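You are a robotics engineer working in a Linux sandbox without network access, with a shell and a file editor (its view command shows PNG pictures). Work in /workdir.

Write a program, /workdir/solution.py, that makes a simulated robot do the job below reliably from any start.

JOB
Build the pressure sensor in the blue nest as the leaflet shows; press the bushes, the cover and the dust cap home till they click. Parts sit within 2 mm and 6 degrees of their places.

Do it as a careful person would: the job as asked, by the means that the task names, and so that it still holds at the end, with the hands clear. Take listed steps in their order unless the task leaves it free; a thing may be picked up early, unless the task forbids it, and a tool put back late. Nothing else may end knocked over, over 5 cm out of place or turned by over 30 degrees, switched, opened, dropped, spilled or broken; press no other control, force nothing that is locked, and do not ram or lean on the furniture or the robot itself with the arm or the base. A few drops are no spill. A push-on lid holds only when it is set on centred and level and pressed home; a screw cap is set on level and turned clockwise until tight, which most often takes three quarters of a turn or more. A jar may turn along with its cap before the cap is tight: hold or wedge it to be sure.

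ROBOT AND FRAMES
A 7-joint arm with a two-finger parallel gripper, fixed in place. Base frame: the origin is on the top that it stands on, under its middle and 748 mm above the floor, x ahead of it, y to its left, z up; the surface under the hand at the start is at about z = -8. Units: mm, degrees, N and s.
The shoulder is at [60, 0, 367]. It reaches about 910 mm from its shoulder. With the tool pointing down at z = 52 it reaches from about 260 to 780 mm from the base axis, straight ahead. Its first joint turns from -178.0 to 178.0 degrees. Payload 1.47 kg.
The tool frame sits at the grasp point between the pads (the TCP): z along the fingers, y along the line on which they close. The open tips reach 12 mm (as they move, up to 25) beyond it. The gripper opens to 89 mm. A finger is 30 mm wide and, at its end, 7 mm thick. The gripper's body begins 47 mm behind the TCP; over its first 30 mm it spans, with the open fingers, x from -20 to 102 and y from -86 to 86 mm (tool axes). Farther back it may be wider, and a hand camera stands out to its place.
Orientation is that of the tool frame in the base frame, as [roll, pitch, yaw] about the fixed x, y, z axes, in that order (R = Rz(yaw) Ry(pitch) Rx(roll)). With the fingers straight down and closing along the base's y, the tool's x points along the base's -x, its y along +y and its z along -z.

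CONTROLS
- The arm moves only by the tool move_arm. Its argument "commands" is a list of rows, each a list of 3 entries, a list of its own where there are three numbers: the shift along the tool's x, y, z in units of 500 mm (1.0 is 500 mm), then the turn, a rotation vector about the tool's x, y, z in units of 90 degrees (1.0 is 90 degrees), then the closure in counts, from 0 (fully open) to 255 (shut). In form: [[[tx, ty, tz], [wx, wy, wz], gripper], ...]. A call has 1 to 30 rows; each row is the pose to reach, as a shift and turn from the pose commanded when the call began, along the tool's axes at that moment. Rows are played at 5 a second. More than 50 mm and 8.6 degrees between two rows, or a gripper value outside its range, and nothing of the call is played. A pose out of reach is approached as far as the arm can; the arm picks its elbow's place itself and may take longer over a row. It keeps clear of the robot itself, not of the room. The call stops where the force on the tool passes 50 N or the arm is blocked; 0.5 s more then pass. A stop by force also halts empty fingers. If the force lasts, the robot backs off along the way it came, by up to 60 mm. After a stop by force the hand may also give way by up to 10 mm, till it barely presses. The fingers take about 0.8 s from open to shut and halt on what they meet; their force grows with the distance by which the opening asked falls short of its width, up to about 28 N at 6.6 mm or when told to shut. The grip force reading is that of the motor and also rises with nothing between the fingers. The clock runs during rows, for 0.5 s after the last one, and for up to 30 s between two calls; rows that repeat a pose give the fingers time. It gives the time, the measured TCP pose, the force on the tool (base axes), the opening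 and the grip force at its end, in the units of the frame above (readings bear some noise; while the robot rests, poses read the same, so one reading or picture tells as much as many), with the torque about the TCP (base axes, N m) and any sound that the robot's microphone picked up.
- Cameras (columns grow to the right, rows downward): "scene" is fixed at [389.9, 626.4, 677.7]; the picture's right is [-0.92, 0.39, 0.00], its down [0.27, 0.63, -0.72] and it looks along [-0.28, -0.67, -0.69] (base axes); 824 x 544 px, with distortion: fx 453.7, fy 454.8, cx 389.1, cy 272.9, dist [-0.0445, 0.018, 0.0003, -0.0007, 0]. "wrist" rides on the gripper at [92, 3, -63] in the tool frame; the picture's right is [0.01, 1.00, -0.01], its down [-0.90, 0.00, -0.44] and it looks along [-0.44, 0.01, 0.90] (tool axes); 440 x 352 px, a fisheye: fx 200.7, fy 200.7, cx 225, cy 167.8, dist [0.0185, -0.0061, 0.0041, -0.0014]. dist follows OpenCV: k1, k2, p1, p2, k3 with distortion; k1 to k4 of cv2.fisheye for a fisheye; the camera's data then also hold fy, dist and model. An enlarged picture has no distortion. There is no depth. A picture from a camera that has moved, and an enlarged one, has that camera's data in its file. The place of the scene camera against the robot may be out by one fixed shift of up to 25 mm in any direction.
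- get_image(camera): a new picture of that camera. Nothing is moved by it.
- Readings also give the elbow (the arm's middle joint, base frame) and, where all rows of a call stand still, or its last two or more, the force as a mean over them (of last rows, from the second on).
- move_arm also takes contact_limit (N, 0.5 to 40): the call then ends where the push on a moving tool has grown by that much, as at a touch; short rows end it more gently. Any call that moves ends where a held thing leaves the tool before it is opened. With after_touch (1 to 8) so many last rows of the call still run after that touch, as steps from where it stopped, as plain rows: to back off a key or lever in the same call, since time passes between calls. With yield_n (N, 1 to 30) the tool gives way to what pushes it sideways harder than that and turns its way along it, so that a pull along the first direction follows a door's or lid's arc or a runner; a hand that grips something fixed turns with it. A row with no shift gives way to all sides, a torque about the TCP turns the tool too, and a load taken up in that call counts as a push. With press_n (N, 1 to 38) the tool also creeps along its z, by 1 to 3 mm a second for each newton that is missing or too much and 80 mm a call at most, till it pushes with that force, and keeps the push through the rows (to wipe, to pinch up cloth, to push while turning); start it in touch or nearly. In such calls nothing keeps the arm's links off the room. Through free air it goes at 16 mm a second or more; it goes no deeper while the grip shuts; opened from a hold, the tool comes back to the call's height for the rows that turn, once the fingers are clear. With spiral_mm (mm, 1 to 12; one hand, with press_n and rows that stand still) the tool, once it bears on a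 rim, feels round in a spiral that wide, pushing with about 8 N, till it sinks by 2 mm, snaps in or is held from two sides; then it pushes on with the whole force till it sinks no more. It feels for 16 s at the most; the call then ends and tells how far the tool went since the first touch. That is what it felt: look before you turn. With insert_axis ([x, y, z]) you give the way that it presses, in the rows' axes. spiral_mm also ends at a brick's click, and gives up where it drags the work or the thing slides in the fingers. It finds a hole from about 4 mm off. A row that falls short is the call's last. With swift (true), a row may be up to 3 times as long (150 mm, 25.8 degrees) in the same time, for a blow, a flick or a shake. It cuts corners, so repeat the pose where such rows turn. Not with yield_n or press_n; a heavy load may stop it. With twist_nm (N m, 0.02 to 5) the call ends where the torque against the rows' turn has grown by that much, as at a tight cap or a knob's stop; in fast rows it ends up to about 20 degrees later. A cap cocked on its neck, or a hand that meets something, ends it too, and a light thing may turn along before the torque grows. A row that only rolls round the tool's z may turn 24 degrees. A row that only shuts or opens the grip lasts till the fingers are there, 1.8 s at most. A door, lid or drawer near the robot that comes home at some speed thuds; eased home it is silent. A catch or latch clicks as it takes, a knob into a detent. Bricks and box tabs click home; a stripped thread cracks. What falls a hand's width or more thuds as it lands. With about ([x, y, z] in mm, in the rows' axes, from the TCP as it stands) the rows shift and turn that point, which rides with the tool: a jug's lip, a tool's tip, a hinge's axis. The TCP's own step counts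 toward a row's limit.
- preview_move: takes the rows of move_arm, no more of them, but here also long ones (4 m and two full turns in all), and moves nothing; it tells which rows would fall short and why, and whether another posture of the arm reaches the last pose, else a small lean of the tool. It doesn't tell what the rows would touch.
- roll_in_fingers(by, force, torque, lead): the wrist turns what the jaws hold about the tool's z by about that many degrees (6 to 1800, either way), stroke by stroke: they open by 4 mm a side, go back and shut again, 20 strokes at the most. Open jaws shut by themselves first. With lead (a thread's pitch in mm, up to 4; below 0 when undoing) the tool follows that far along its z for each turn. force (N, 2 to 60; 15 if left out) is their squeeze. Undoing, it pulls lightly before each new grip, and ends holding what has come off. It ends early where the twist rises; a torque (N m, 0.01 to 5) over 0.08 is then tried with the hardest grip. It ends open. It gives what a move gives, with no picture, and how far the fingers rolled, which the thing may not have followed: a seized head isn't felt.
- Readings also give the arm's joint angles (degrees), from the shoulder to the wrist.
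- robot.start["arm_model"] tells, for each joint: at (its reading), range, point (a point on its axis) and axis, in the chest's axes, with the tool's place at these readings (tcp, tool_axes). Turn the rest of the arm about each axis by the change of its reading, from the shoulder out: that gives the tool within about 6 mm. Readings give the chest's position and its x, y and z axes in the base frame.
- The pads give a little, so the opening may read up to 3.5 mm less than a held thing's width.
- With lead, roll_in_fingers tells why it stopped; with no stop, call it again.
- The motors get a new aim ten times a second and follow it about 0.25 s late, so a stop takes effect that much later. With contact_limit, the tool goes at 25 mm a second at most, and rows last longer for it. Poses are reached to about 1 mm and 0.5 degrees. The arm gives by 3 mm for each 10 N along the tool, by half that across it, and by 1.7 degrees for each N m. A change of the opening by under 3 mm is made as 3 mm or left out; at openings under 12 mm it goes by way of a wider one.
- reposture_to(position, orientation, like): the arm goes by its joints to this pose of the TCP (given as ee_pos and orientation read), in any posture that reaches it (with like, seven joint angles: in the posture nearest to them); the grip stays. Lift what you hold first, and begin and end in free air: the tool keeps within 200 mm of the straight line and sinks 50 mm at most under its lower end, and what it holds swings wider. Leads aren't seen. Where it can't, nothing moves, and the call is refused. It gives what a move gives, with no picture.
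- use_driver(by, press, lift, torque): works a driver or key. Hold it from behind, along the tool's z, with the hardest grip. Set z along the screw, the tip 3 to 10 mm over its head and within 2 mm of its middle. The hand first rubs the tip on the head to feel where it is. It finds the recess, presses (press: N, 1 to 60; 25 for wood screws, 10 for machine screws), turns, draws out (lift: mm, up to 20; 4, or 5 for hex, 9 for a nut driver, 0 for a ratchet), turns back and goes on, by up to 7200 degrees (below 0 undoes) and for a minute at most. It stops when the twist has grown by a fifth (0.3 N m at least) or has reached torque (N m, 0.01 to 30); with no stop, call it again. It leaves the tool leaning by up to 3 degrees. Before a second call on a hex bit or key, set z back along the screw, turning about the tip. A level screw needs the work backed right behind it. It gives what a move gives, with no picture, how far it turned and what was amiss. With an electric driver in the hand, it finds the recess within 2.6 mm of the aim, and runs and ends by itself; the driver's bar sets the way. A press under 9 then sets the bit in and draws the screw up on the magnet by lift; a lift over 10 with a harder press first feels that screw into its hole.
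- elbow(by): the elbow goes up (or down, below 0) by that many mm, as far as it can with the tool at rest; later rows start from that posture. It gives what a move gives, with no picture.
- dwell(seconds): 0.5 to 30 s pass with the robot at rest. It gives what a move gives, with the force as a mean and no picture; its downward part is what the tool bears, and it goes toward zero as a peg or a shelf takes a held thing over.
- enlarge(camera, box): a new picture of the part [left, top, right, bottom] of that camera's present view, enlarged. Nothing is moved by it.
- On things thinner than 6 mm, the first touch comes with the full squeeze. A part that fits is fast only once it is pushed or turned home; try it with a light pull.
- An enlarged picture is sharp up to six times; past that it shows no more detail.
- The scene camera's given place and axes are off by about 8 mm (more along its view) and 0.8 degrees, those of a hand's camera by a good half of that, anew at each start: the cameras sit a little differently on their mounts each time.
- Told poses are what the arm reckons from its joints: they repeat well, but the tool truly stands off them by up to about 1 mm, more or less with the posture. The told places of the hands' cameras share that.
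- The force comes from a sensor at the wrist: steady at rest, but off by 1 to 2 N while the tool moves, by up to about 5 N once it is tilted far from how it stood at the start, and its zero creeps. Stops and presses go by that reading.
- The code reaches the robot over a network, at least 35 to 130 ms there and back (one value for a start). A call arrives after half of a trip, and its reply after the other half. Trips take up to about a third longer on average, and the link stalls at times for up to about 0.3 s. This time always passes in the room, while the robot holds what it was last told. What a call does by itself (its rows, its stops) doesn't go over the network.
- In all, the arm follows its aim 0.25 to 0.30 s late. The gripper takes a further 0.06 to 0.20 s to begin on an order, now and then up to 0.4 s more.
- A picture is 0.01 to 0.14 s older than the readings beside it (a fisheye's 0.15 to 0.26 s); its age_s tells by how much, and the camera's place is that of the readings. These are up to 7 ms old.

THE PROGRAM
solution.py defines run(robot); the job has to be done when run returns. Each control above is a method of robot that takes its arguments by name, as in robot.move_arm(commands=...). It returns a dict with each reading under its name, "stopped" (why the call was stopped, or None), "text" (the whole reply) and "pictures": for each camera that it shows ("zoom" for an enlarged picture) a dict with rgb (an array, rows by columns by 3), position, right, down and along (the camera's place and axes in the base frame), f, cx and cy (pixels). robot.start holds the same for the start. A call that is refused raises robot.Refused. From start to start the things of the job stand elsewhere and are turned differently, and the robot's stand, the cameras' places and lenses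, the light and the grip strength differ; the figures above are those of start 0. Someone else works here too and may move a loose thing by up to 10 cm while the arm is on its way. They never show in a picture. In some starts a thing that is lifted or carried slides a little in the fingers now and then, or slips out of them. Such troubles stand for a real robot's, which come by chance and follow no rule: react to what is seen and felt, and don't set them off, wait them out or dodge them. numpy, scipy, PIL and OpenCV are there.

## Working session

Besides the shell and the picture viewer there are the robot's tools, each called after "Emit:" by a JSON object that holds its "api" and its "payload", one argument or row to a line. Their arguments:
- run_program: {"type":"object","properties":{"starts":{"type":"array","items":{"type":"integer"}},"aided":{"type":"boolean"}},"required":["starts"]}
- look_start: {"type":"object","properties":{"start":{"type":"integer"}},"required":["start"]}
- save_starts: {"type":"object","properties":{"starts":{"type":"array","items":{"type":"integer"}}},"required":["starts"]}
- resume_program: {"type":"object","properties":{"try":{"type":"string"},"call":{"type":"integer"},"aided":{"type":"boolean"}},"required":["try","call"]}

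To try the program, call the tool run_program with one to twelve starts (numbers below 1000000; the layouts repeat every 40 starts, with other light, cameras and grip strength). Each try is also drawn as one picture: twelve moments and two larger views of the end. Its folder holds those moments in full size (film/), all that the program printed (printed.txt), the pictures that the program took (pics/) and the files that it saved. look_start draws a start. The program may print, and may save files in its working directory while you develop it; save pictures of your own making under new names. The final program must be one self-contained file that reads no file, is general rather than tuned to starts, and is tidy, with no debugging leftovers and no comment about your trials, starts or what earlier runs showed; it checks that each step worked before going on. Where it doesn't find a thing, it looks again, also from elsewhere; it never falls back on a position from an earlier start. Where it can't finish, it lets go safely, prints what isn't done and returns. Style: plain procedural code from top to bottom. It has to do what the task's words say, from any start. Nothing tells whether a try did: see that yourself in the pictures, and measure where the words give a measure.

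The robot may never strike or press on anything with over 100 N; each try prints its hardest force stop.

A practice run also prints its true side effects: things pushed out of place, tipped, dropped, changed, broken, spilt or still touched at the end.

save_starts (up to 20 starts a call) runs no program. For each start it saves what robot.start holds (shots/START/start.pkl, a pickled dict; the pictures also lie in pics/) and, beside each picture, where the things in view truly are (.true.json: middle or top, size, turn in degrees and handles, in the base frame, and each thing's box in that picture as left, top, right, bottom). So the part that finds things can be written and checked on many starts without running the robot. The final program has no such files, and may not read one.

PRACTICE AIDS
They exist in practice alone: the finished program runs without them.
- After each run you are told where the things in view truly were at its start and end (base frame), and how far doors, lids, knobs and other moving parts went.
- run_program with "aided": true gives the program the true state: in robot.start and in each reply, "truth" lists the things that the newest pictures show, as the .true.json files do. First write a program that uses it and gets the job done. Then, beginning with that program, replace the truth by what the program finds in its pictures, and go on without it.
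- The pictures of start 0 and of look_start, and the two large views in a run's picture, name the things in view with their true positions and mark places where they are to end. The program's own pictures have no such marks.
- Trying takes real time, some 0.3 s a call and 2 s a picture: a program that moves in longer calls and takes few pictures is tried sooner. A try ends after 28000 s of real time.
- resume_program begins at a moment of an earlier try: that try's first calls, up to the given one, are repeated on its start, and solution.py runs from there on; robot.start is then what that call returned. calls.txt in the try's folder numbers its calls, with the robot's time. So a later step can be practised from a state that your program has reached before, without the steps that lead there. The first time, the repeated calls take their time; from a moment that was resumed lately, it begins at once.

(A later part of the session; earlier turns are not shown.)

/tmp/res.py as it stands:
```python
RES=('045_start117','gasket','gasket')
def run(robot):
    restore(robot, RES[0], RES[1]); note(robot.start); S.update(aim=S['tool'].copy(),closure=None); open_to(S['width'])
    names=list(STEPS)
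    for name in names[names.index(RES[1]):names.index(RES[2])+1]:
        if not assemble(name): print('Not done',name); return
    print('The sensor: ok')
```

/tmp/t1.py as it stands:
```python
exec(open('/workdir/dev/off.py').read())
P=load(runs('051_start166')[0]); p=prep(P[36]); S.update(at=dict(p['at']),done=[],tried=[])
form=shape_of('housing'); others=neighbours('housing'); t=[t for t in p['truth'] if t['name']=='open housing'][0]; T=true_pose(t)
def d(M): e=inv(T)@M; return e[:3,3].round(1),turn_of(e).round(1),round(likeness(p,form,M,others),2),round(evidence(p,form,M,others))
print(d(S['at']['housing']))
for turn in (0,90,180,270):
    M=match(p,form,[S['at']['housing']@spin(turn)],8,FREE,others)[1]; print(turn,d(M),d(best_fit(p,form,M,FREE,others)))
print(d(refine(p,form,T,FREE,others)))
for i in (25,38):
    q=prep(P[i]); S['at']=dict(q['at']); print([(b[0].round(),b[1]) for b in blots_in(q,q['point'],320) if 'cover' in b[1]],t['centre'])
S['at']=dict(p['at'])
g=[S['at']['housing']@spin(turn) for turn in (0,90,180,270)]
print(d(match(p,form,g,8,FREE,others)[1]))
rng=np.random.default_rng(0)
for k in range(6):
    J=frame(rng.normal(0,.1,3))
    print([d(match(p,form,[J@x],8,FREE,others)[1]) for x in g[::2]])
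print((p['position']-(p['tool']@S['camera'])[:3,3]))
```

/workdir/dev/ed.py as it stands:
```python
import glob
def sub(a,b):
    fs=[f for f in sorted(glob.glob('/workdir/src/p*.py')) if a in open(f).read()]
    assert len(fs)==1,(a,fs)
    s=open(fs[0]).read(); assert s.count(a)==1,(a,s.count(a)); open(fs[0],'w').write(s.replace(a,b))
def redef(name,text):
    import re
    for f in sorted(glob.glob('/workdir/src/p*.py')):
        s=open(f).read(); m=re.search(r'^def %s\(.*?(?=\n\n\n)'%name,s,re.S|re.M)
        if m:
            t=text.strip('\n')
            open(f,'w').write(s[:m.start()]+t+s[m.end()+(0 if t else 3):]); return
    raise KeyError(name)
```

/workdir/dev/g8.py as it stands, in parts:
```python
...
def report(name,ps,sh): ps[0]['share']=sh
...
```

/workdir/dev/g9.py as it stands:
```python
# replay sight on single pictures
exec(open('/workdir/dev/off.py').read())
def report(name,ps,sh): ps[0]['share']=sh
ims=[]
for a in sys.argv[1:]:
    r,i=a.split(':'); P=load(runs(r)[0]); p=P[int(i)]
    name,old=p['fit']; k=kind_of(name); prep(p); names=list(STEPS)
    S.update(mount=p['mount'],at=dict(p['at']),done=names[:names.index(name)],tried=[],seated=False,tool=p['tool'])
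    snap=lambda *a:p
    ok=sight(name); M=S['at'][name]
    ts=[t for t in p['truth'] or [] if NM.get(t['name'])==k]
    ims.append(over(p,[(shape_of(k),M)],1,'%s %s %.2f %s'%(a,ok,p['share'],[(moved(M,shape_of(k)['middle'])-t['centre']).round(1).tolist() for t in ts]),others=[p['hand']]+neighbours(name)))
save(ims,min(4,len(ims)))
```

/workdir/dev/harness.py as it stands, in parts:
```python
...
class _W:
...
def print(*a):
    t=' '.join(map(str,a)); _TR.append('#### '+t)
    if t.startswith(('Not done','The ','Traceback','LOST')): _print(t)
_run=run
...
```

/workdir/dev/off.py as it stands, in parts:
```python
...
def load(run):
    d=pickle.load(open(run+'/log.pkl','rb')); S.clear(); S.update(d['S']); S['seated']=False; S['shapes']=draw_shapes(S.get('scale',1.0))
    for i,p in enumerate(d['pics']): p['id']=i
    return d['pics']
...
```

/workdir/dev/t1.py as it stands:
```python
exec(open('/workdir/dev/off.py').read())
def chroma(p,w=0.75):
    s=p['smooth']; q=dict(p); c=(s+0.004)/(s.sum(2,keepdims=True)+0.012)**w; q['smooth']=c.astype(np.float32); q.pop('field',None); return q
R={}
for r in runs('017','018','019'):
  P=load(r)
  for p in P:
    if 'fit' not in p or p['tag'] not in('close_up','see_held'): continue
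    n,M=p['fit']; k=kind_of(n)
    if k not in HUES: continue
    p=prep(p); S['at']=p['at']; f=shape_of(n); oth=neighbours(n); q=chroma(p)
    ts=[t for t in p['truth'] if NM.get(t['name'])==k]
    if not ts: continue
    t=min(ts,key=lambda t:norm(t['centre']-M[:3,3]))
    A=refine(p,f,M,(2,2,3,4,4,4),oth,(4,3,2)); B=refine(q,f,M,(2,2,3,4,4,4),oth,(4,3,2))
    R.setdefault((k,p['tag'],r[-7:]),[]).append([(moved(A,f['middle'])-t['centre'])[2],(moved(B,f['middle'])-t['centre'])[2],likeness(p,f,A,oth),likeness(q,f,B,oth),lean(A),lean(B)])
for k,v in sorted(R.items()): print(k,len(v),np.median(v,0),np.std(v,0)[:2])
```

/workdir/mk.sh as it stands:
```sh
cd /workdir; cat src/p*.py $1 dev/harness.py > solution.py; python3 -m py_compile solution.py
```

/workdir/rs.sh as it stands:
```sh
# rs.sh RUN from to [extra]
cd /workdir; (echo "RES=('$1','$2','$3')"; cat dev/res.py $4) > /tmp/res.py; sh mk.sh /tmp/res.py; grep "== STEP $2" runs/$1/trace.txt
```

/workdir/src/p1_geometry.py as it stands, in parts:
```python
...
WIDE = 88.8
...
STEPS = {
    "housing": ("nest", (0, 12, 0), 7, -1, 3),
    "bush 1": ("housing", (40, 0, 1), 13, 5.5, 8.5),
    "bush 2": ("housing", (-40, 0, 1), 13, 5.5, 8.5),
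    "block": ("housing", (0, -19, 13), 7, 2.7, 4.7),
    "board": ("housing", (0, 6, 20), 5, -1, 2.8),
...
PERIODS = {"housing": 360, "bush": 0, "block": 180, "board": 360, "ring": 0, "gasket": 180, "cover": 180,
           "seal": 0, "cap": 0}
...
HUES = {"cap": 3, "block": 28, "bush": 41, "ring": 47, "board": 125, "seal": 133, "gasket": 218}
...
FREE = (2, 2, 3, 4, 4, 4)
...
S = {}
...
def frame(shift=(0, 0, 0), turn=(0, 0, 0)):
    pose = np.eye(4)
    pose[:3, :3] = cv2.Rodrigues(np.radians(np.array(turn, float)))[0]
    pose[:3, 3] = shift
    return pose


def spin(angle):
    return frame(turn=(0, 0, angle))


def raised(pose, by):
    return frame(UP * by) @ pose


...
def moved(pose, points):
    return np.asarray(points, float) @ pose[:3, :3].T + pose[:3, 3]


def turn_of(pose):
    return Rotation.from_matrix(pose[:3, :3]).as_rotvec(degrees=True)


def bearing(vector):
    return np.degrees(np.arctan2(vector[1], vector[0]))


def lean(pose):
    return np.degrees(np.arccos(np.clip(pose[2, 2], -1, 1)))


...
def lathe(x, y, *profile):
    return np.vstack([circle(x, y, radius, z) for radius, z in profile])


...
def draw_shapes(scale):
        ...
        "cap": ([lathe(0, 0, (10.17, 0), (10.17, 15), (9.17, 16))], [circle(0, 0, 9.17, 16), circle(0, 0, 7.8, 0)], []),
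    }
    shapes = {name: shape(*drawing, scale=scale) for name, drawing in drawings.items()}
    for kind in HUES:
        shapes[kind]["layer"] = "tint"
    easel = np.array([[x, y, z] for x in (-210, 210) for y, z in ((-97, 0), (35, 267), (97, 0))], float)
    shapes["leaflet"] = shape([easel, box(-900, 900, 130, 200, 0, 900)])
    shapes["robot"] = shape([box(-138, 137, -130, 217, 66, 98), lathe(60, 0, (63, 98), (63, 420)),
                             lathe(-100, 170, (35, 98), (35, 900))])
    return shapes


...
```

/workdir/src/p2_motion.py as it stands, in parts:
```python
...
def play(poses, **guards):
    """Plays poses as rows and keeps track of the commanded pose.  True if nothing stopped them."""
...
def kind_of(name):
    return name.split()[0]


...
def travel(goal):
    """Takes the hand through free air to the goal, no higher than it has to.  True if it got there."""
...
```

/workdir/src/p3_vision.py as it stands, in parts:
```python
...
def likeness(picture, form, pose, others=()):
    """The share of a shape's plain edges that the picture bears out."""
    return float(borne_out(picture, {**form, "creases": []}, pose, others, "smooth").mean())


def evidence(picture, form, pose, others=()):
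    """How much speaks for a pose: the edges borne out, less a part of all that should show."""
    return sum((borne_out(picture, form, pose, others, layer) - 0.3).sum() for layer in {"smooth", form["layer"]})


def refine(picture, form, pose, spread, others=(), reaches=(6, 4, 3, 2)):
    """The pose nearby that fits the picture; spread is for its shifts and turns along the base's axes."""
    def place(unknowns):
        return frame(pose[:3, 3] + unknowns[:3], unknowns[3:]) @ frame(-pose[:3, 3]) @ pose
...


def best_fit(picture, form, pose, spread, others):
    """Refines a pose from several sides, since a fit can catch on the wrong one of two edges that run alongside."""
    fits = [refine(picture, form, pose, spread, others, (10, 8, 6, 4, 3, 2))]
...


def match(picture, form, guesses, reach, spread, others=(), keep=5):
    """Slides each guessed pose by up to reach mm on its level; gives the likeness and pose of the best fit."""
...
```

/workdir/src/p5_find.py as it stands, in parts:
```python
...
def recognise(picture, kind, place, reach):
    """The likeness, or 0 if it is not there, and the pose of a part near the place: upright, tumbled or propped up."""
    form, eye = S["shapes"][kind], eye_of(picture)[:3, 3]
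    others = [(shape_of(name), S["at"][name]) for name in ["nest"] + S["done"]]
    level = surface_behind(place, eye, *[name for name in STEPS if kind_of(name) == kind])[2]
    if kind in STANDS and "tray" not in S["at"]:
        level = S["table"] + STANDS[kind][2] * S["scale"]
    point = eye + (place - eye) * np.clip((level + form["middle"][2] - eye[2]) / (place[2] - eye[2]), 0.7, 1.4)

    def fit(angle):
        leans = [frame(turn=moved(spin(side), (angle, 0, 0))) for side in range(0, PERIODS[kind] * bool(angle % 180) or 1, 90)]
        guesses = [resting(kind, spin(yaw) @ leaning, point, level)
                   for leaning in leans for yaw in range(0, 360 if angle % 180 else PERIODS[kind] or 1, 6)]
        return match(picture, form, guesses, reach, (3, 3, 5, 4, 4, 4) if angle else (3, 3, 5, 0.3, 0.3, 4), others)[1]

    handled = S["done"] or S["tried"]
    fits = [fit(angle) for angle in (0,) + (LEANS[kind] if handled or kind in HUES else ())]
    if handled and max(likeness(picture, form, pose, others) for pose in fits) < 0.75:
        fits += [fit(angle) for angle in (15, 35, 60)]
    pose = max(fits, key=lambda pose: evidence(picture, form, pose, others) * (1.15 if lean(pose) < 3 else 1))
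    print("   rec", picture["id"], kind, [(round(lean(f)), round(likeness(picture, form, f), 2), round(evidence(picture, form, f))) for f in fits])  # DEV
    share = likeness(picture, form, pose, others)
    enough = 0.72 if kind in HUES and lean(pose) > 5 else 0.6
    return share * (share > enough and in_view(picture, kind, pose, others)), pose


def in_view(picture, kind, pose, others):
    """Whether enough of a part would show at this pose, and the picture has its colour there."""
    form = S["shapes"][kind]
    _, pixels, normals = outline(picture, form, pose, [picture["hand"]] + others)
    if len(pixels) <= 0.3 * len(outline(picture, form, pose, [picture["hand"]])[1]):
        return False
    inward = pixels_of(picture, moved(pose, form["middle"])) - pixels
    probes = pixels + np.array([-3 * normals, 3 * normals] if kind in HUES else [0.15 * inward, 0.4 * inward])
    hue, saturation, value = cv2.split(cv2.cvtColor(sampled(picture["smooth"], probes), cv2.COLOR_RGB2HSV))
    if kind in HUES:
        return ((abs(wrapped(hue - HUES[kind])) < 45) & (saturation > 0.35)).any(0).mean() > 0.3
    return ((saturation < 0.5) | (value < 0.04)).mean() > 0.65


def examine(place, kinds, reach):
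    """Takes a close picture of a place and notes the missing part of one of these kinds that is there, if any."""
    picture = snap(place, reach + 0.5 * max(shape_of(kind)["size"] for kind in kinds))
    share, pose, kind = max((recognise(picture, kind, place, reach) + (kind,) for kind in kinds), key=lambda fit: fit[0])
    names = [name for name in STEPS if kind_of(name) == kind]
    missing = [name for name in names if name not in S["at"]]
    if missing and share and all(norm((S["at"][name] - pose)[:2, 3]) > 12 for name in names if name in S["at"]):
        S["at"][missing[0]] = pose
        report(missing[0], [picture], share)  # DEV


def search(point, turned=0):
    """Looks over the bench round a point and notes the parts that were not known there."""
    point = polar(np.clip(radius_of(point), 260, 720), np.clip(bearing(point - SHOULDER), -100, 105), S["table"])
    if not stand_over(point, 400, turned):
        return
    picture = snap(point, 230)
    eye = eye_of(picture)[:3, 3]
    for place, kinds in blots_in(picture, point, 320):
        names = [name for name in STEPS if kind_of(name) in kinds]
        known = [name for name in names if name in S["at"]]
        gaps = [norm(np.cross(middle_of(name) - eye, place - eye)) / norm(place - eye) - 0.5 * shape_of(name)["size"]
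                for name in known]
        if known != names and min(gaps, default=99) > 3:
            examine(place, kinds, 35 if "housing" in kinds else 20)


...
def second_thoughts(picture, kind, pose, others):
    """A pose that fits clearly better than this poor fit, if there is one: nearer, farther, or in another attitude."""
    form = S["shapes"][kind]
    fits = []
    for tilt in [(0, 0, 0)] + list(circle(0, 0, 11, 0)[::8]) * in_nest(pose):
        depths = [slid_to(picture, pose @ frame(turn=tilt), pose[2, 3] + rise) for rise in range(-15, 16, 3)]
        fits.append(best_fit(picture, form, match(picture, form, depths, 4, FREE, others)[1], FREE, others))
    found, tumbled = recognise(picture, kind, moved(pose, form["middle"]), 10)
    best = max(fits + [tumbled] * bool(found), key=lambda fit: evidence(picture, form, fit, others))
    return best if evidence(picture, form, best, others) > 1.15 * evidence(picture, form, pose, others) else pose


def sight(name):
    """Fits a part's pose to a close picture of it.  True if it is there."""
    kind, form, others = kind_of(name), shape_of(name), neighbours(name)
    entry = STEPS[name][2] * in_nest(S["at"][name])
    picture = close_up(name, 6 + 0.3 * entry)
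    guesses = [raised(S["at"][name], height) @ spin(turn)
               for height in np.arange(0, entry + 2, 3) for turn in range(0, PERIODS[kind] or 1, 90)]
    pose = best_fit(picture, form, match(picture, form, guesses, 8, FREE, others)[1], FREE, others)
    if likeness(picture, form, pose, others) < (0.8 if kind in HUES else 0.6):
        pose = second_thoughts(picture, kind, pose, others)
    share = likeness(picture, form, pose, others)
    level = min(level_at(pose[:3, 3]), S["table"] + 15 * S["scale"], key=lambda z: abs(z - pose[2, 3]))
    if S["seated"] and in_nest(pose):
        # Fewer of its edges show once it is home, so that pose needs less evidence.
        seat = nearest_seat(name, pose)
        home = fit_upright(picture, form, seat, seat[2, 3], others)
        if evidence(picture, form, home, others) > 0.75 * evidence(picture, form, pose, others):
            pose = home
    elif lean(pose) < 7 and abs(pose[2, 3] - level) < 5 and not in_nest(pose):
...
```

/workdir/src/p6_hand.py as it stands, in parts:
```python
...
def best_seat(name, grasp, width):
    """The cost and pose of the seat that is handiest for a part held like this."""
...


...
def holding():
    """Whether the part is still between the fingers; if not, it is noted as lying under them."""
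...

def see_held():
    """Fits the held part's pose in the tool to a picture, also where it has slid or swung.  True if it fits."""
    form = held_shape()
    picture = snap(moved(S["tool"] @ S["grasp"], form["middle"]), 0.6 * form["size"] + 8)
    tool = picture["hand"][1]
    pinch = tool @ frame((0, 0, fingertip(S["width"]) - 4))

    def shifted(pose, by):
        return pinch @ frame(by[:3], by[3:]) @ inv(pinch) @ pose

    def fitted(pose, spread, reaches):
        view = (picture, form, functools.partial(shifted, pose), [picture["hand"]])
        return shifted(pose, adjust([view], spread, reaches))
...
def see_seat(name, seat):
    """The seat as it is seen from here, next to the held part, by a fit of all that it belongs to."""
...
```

View /workdir/view/s.png

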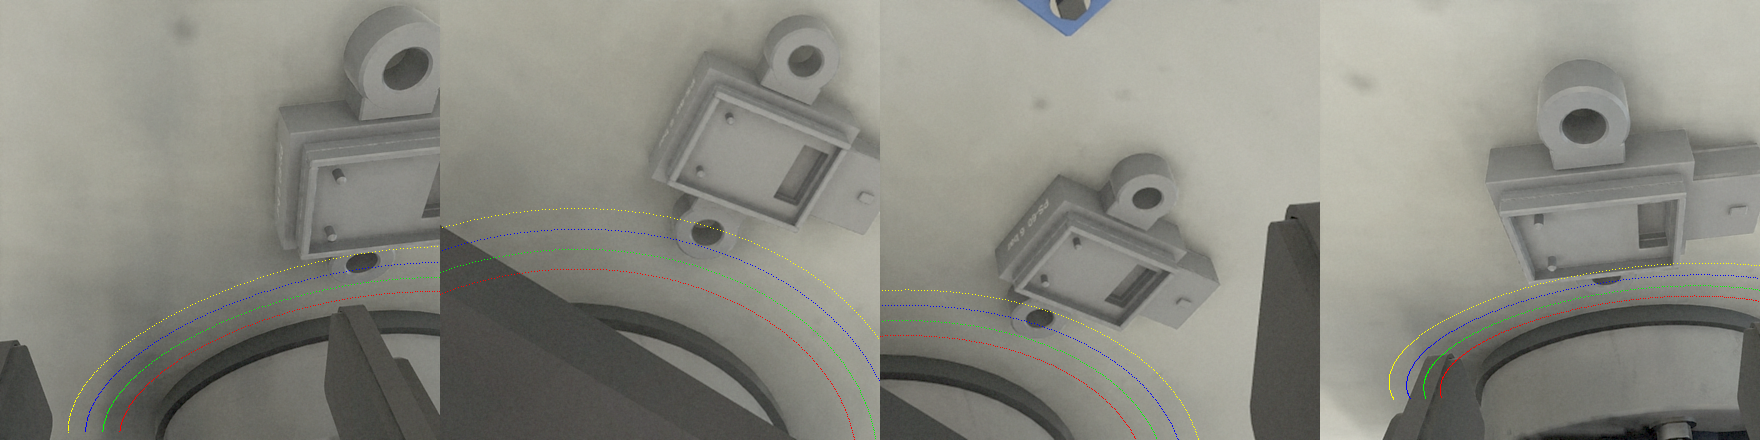

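```bash
cd /workdir && cat > /tmp/e3.py <<'EOF'
exec(open('/workdir/dev/ed.py').read())
sub("""                             lathe(-100, 170, (35, 98), (35, 900))])""","""                             lathe(-100, 170, (35, 98), (35, 900)), lathe(0, 0, (131, -10), (131, 66))])""")
sub("""    guesses = [raised(S["at"][name], height) @ spin(turn)
               for height in np.arange(0, entry + 2, 3) for turn in range(0, PERIODS[kind] or 1, 90)]
    pose = best_fit(picture, form, match(picture, form, guesses, 8, FREE, others)[1], FREE, others)
    if likeness(picture, form, pose, others) < (0.8 if kind in HUES else 0.6):
        pose = second_thoughts(picture, kind, pose, others)
""","""    guesses = [raised(S["at"][name], height) for height in np.arange(0, entry + 2, 3)]
    pose = best_fit(picture, form, match(picture, form, guesses, 8, FREE, others)[1], FREE, others)
    if likeness(picture, form, pose, others) < (0.8 if kind in HUES else 0.6) or lean(pose) > 25:
        pose = second_thoughts(picture, kind, pose, others)
    turned = [refine(picture, form, pose @ spin(turn), FREE, others) for turn in range(90, PERIODS[kind], 90)]
    pose = max([pose] + turned, key=lambda fit: evidence(picture, form, fit, others))
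""")
sub('''    """Whether enough of a part would show at this pose, and the picture has its colour there."""
    form = S["shapes"][kind]
''','''    """Whether a part at this pose is on top of the bench, shows enough, and has its colour in the picture."""
    form = S["shapes"][kind]
    if moved(pose, form["corners"])[:, 2].min() < S["table"] - 8:
        return False
''')
sub("""    found, tumbled = recognise(picture, kind, moved(pose, form["middle"]), 10)""","""    found, tumbled = recognise(picture, kind, moved(pose, form["middle"]), 14)""")
sub("""    see_held()
    if lean(seat @ inv(S["grasp"]) @ inv(S["aim"])) > 12 or""","""    seen = see_held()
    if lean(seat @ inv(S["grasp"]) @ inv(S["aim"])) > 12 or""")
sub("""        see_held()
        tool = see_seat(name, seat) @ inv(S["grasp"]) @ frame((x, y, 0))
        if norm(turn_of(inv(S["aim"]) @ tool)) > 12:
            break
""","""        seen = see_held() or seen
        tool = see_seat(name, seat) @ inv(S["grasp"]) @ frame((x, y, 0))
        # A part that cannot be made out in the fingers is gripped anew a few times before it is fitted by feel.
        if norm(turn_of(inv(S["aim"]) @ tool)) > 12 or not seen and len(S["tried"]) < 4:
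            break
""")
EOF
python3 /tmp/e3.py && python3 /tmp/t1.py | sed -n 7,8p; python3 dev/g9.py 051_start166:36 051_start164:57 051_start164:58 051_start164:59 051_start164:62 051_start164:63 051_start159:35 051_start159:36; cat dev/g8.py
```

```text
[(array([168.,  76.,   3.]), ['housing', 'cover']), (array([ 92., 350.,   3.]), ['housing', 'cover'])] [207.0, 47.0, 4.0]
[(array([168.,  69.,   3.]), ['housing', 'cover']), (array([ 94., 347.,   3.]), ['housing', 'cover'])] [207.0, 47.0, 4.0]
   rec 57 board [(0, 0.12, -172), (139, 0.35, 25), (176, 0.39, 31), (16, 0.29, -3), (36, 0.25, -39), (67, 0.49, 128)]
   rec 58 board [(0, 0.08, -268), (136, 0.61, 128), (180, 0.39, 32), (17, 0.19, -140), (39, 0.3, -12), (61, 0.19, -87)]
   rec 59 board [(0, 0.79, 450), (135, 0.32, 1), (177, 0.59, 148)]
   rec 62 board [(0, 0.92, 756), (136, 0.51, 87), (178, 0.77, 252)]
   rec 63 board [(0, 0.7, 535), (129, 0.42, 71), (179, 0.47, 104)]
   rec 35 bush [(0, 0.16, -133), (77, 0.45, 80), (174, 0.15, -79), (17, 0.2, -76), (40, 0.2, -87), (61, 0.52, 104)]
   rec 36 bush [(0, 0.19, -76), (81, 0.55, 185), (179, 0.16, -92), (13, 0.21, -67), (34, 0.45, 107), (49, 0.83, 441)]
# replay sight offline: g8.py kinds runs...
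exec(open('/workdir/dev/off.py').read())
import re
_p=print; print=lambda *a:0
def report(name,ps,sh): ps[0]['share']=sh
n=0
for r in runs(*sys.argv[2:]):
    P=load(r); T=open(r+'/trace.txt').read()
    for i,p in enumerate(P):
        if p['tag']!='close_up' or 'fit' not in p or kind_of(p['fit'][0]) not in sys.argv[1].split(','): continue
        name,old=p['fit']; k=kind_of(name); prep(p); names=list(STEPS)
        S.update(mount=p['mount'],at=dict(p['at']),done=names[:names.index(name)],tried=[],seated=False,tool=p['tool'])
        snap=lambda *a:p
        ok=sight(name); M=S['at'][name]; n+=1
        osh=float(re.search(r'see \[%d\] (\S+)'%i,T).group(1))
        ts=[t for t in p['truth'] or [] if NM.get(t['name'])==k]; mid=shape_of(k)['middle']
        e=lambda M: min([norm(t['centre']-moved(M,mid)) for t in ts]+[99])
        tl=ts[0]['tilt'] if ts else -1
        if ok and (e(M)>2.8 or abs(lean(M)-tl)>6) or (not ok and osh>.5) or ok and e(old)>2.8: _p(r[14:],i,k,'ok' if ok else 'no','%.2f/%.2f'%(p['share'],osh),'err %.1f/%.1f'%(e(M),e(old)),'lean %d/%d T%d'%(lean(M),lean(old),tl),flush=True)
        for q in('smooth','tint','smooth field','tint field'): p.pop(q,None)
_p(n)
```

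View /workdir/view/s.png

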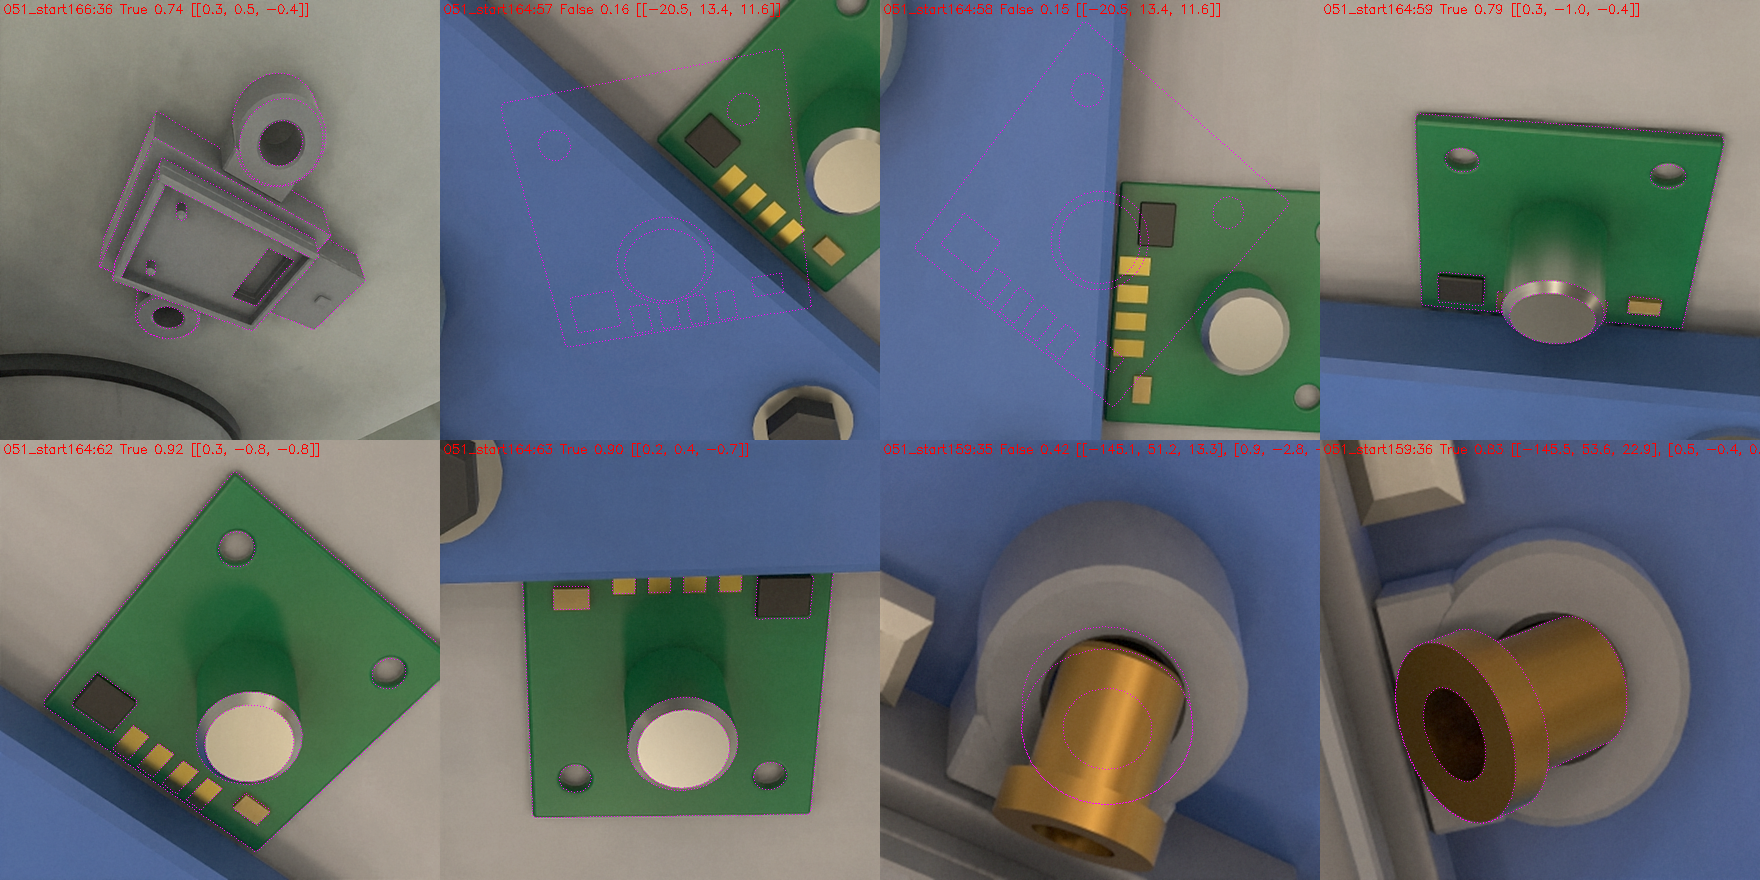

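```bash
cd /workdir && python3 - <<'EOF'
import glob,re,collections,numpy as np
A=collections.defaultdict(list)
for r in sorted(glob.glob('runs/04[1-5]*')+glob.glob('runs/051*')):
    T=open(r+'/trace.txt').read()
    for i,k,l in re.findall(r'####    rec (\d+) (cover|housing) (.*)$',T,re.M):
        l=eval(l); b=max(l,key=lambda e:e[2]*(1.15 if e[0]<3 else 1))
        m=re.search(r'see \[%s\] (\S+) lean \S+ err \[(.*?)\]'%i,T)
        good=bool(m and abs(float(m.group(1))-b[1])<.011 and np.linalg.norm(np.array(m.group(2).split(),float))<12)
        A[k,good,b[0]>5].append((b[1],b[2],b[0],r[5:8]+r[14:]+':'+i))
for k,v in sorted(A.items()): v.sort(); print(k,len(v),v[:6] if k[1] else v[-8:])
EOF
```

```text
('cover', False, False) 73 [(0.44, 33, 0, '045139:21'), (0.45, 35, 0, '045127:21'), (0.45, 35, 0, '045145:23'), (0.45, 36, 0, '051167:21'), (0.46, 32, 0, '051197:22'), (0.47, 39, 0, '051159:20'), (0.51, 53, 0, '042101:21'), (0.53, 39, 0, '042102:27')]
('cover', False, True) 13 [(0.42, 18, 125, '045127:125'), (0.43, 22, 91, '051166:26'), (0.44, 16, 133, '045114:80'), (0.53, 44, 61, '04196:27'), (0.55, 43, 87, '051166:39'), (0.61, 47, 125, '051160:26'), (0.63, 51, 133, '045117:35'), (0.65, 83, 134, '045115:88')]
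('cover', True, False) 52 [(0.63, 42, 0, '045128:21'), (0.66, 89, 0, '044142:26'), (0.72, 94, 0, '04191:25'), (0.73, 103, 0, '051162:21'), (0.75, 67, 0, '043102:28'), (0.76, 97, 0, '045117:28')]
('cover', True, True) 17 [(0.7, 59, 131, '045140:42'), (0.77, 71, 131, '044151:196'), (0.77, 71, 131, '044151:202'), (0.78, 74, 131, '044151:193'), (0.8, 76, 130, '044151:222'), (0.81, 77, 131, '044151:213')]
('housing', False, False) 77 [(0.35, 41, 0, '051166:36'), (0.36, 34, 0, '051197:21'), (0.36, 44, 0, '051160:27'), (0.38, 28, 0, '042101:20'), (0.38, 51, 0, '045145:22'), (0.38, 58, 0, '051169:24'), (0.52, 148, 0, '051166:26'), (0.65, 235, 0, '045140:22')]
('housing', False, True) 39 [(0.44, 48, 60, '045145:84'), (0.45, 49, 90, '051166:43'), (0.46, 51, 179, '051166:39'), (0.48, 54, 180, '045127:133'), (0.49, 47, 176, '045117:28'), (0.52, 62, 173, '045127:126'), (0.53, 63, 179, '045114:82'), (0.58, 114, 90, '044142:196')]
('housing', True, False) 51 [(0.65, 230, 0, '042107:20'), (0.66, 264, 0, '04196:27'), (0.67, 229, 0, '045128:20'), (0.67, 241, 0, '045116:20'), (0.67, 255, 0, '051191:20'), (0.67, 276, 0, '045127:21')]
```

```bash
cd /workdir && cat > /tmp/e4.py <<'EOF'
exec(open('/workdir/dev/ed.py').read())
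sub("""    enough = 0.72 if kind in HUES and lean(pose) > 5 else 0.6
""","""    enough = 0.71 if lean(pose) > 5 else 0.6
""")
sub('''    """Takes a close picture of a place and notes the missing part of one of these kinds that is there, if any."""''',
'''    """Whether a close picture of a place shows a part of one of these kinds; it is noted if it was missing."""''')
sub("""        report(missing[0], [picture], share)  # DEV
""","""        report(missing[0], [picture], share)  # DEV
    return share > 0
""")
sub("""            examine(place, kinds, 35 if "housing" in kinds else 20)
""","""            # Shadows can draw a dark patch well off its part.
            for reach in (35, 70) if "housing" in kinds else (20,):
                if examine(place, kinds, reach):
                    break
""")
EOF
python3 /tmp/e4.py && sh rs.sh 051_start164 board board; grep -n "^23[0-3] " runs/051_start164/trace.txt | cut -c1-120; (python3 dev/g8.py housing,board,cover 051 > /tmp/a.txt 2>&1 & python3 dev/g8.py block,gasket,cap 051_start16 044_start142 > /tmp/b.txt 2>&1; wait; grep -v start164 /tmp/a.txt; grep start164 /tmp/a.txt | awk '{print $4,$7}' | tr '\n' ' '; cat /tmp/b.txt)
```

```text
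#### == STEP board call 211
301:230 376.5 rep [330.9, 247.6, 134.8] [179.9, 14.9, 44.0] F[0.2, 0.1, 0.2] w60.1 g0.0 j[43, 12, 0, 136, 0, 47, -1]   
302:231 377.3 mov [330.9, 247.7, 134.7] [179.9, 15.0, 44.1] F[0.1, -0.1, -0.2] w60.1 g0.1 j[43, 12, 0, 136, -1, 47, -1] 
305:233 389.7 rep [345.3, 212.3, 124.5] [179.9, -5.2, 94.1] F[0.2, 0.1, 0.0] w60.1 g0.0 j[31, 3, 5, 155, 12, 20, -70]   
051_start166 36 housing ok 0.74/0.58 err 0.7/27.9 lean 0/0 T0
181
no 27.1/9.2 ok 1.1/17.1 ok 1.2/14.7 ok 0.9/14.3 ok 0.8/14.5 ok 0.7/13.9 ok 1.1/14.8 ok 0.8/14.3 ok 1.1/14.8 ok 0.9/17.7 ok 1.0/14.1 ok 0.9/18.3 ok 1.1/14.7 ok 1.1/13.9 ok 0.8/14.7 ok 1.2/14.1 ok 0.9/14.4 ok 0.7/13.7 ok 0.9/14.8 ok 1.2/14.4 ok 1.1/14.4 ok 1.3/14.0 ok 0.9/14.6 ok 0.8/14.1 ok 1.0/14.4 ok 0.9/13.9 ok 0.9/14.8 ok 1.3/18.3 ok 0.8/14.7 ok 0.7/14.0 ok 1.1/14.4 ok 0.7/17.7 ok 1.1/14.6 ok 1.1/14.3 ok 1.1/15.0 ok 0.7/17.8 ok 1.3/14.7 ok 1.4/14.0 ok 1.2/14.4 ok 0.7/14.2 ok 0.9/14.6 ok 0.8/14.1 ok 0.9/14.7 ok 0.8/14.0 ok 0.9/14.7 ok 0.7/14.1 ok 0.9/14.6 ok 1.1/14.3 ok 1.1/14.6 ok 1.0/13.7 ok 1.0/14.6 ok 1.1/14.3 ok 0.9/14.6 ok 0.8/13.6 ok 1.4/14.5 ok 0.9/14.0 ok 1.0/14.8 ok 0.9/14.0 051_start167 77 gasket ok 0.57/0.57 err 6.1/0.5 lean 6/0 T0
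051_start169 80 gasket ok 0.76/0.76 err 3.6/0.8 lean 2/0 T1
116
```

Emit:
{"api": "resume_program", "payload": {
  "try": "runs/051_start164",
  "call": 229,
  "aided": true
}}

```text
start 164: the program ran to its end; ended at 444 s after 40 calls; force stops 0; side effects: none; picture: runs/052_start164/film.png
truly, at the start (base frame, mm): open housing middle [76.0, 306.0, 10.0], turned 87.0 degrees; contact block middle [155.0, 433.0, 7.0], turned 37.0 degrees; circuit board middle [482.0, 118.0, 5.0], turned -115.0 degrees; gel ring middle [562.0, 290.0, 17.0], turned -2.0 degrees; cover gasket middle [645.0, 359.0, 15.0], turned -8.0 degrees; stem seal middle [613.0, 288.0, 15.0], turned 175.0 degrees; stem cover middle [47.0, 430.0, 21.0], turned -107.0 degrees; flanged bush middle [134.0, 374.0, 6.0], turned -152.0 degrees; flanged bush middle [284.0, 418.0, 6.0], turned -70.0 degrees; dust cap middle [357.0, 361.0, 5.0], turned 18.0 degrees; kitting board middle [561.0, 333.0, 6.0], turned -2.0 degrees
truly, at the end (base frame, mm): open housing middle [252.0, 274.0, 22.0], turned 0.0 degrees; contact block middle [252.0, 268.0, 32.0], turned 180.0 degrees; circuit board middle [251.0, 293.0, 38.0], turned 0.0 degrees; gel ring middle [562.0, 290.0, 17.0], turned -2.0 degrees; cover gasket middle [645.0, 359.0, 15.0], turned -8.0 degrees; stem seal middle [613.0, 288.0, 15.0], turned 175.0 degrees; stem cover middle [47.0, 430.0, 21.0], turned -107.0 degrees; flanged bush middle [210.0, 287.0, 19.0], turned 128.0 degrees; flanged bush middle [293.0, 287.0, 19.0], turned -94.0 degrees; dust cap middle [357.0, 361.0, 5.0], turned 18.0 degrees; leaflet middle [120.0, 594.0, 130.0], turned -3.0 degrees; kitting board middle [561.0, 333.0, 6.0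], turned -2.0 degrees
The sensor: ok
real 82 cpu 27
```

```bash
cd /workdir && python3 - <<'EOF'
exec(open('/workdir/dev/off.py').read())
import re,os
n=0
for r in sorted(glob.glob('runs/03[5-9]*')+glob.glob('runs/04[0125]*')+glob.glob('runs/051*')):
    if not os.path.exists(r+'/ck_housing.pkl'): continue
    T=open(r+'/trace.txt').read(); n+=1
    N=pickle.load(open(r+'/ck_housing.pkl','rb'))['at']['nest']
    L=[(a,moved(inv(N),np.array(b.split(),float)).round().astype(int).tolist()) for a,b in re.findall(r'#### LOST (\w+).*?\[(.*?)\]',T)]
    if L: print(r[5:8],r[14:],L)
print(n)
EOF
```

```text
040 86 [('housing', [-65, -8, 67])]
041 93 [('housing', [-7, 16, 35])]
041 98 [('bush', [-16, 16, 42])]
042 102 [('bush', [32, 121, 39])]
042 103 [('ring', [49, 44, 60]), ('gasket', [329, 127, 53])]
042 107 [('block', [6, 9, 49])]
042 110 [('block', [-25, 113, 40]), ('gasket', [345, 83, 54])]
045 113 [('bush', [390, -105, 37]), ('board', [137, 129, 48]), ('gasket', [139, 83, 59])]
045 115 [('cover', [-112, 124, 40]), ('cover', [-13, 32, 53])]
045 117 [('housing', [13, 159, 96]), ('gasket', [27, 23, 53]), ('gasket', [51, 37, 19])]
045 127 [('block', [-24, 17, 47])]
051 164 [('board', [80, -13, 51])]
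41
```

```bash
cd /workdir && cat > dev/drop.py <<'EOF'


_ins=insert; _asm=assemble; _loc=locate; _D={}
class _GiveUp(Exception): pass
def locate(name):
    _D['n']+=1
    if _D['n']>11: raise _GiveUp()
    return _loc(name)
def insert(name):
    rng=np.random.default_rng(int(S['scale']*1e7)+len(S['done']))
    if name not in _D and rng.random()<0.6:
        _D[name]=1
        _,seat=best_seat(name,S['grasp'],S['grip width'])
        goal=raised(seat@inv(S['grasp']),STEPS[name][2]*S['scale']+28)
        u=moved(spin(bearing((S['aim']-goal)[:3,3])+rng.uniform(-25,25)),(1,0,0)); d=rng.uniform(0,90)
        if travel(frame(u*(d+40))@goal) and holding():
            c=S['closure']; S['closure']=int((WIDE-max(S['grip width']+4,12.5))/0.3485)
            play([frame(u*max(d+40-14*i,0))@goal for i in range(1,7)])
            S['closure']=255; play([S['aim']]*4); print('The DROP',name,round(d),'call',_W.n)
        if not holding(): return False
    _D[name]=1
    return _ins(name)
def assemble(name):
    _D['n']=0
    try: ok=_asm(name)
    except _GiveUp: ok=False
    if not ok:
        print('Not done STEP',name,'call',_W.n)
        return name in S['at'] and kind_of(name) in ('bush','ring','seal') and not S['held']
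    return True
EOF
sed -i "s/if t.startswith(('Not done','The ','Traceback','LOST'))/if t.startswith(('Not done','The ','Traceback')) and 'DROP' not in t/" dev/harness.py; sh mk.sh dev/drop.py
```

```text
(no output)
```

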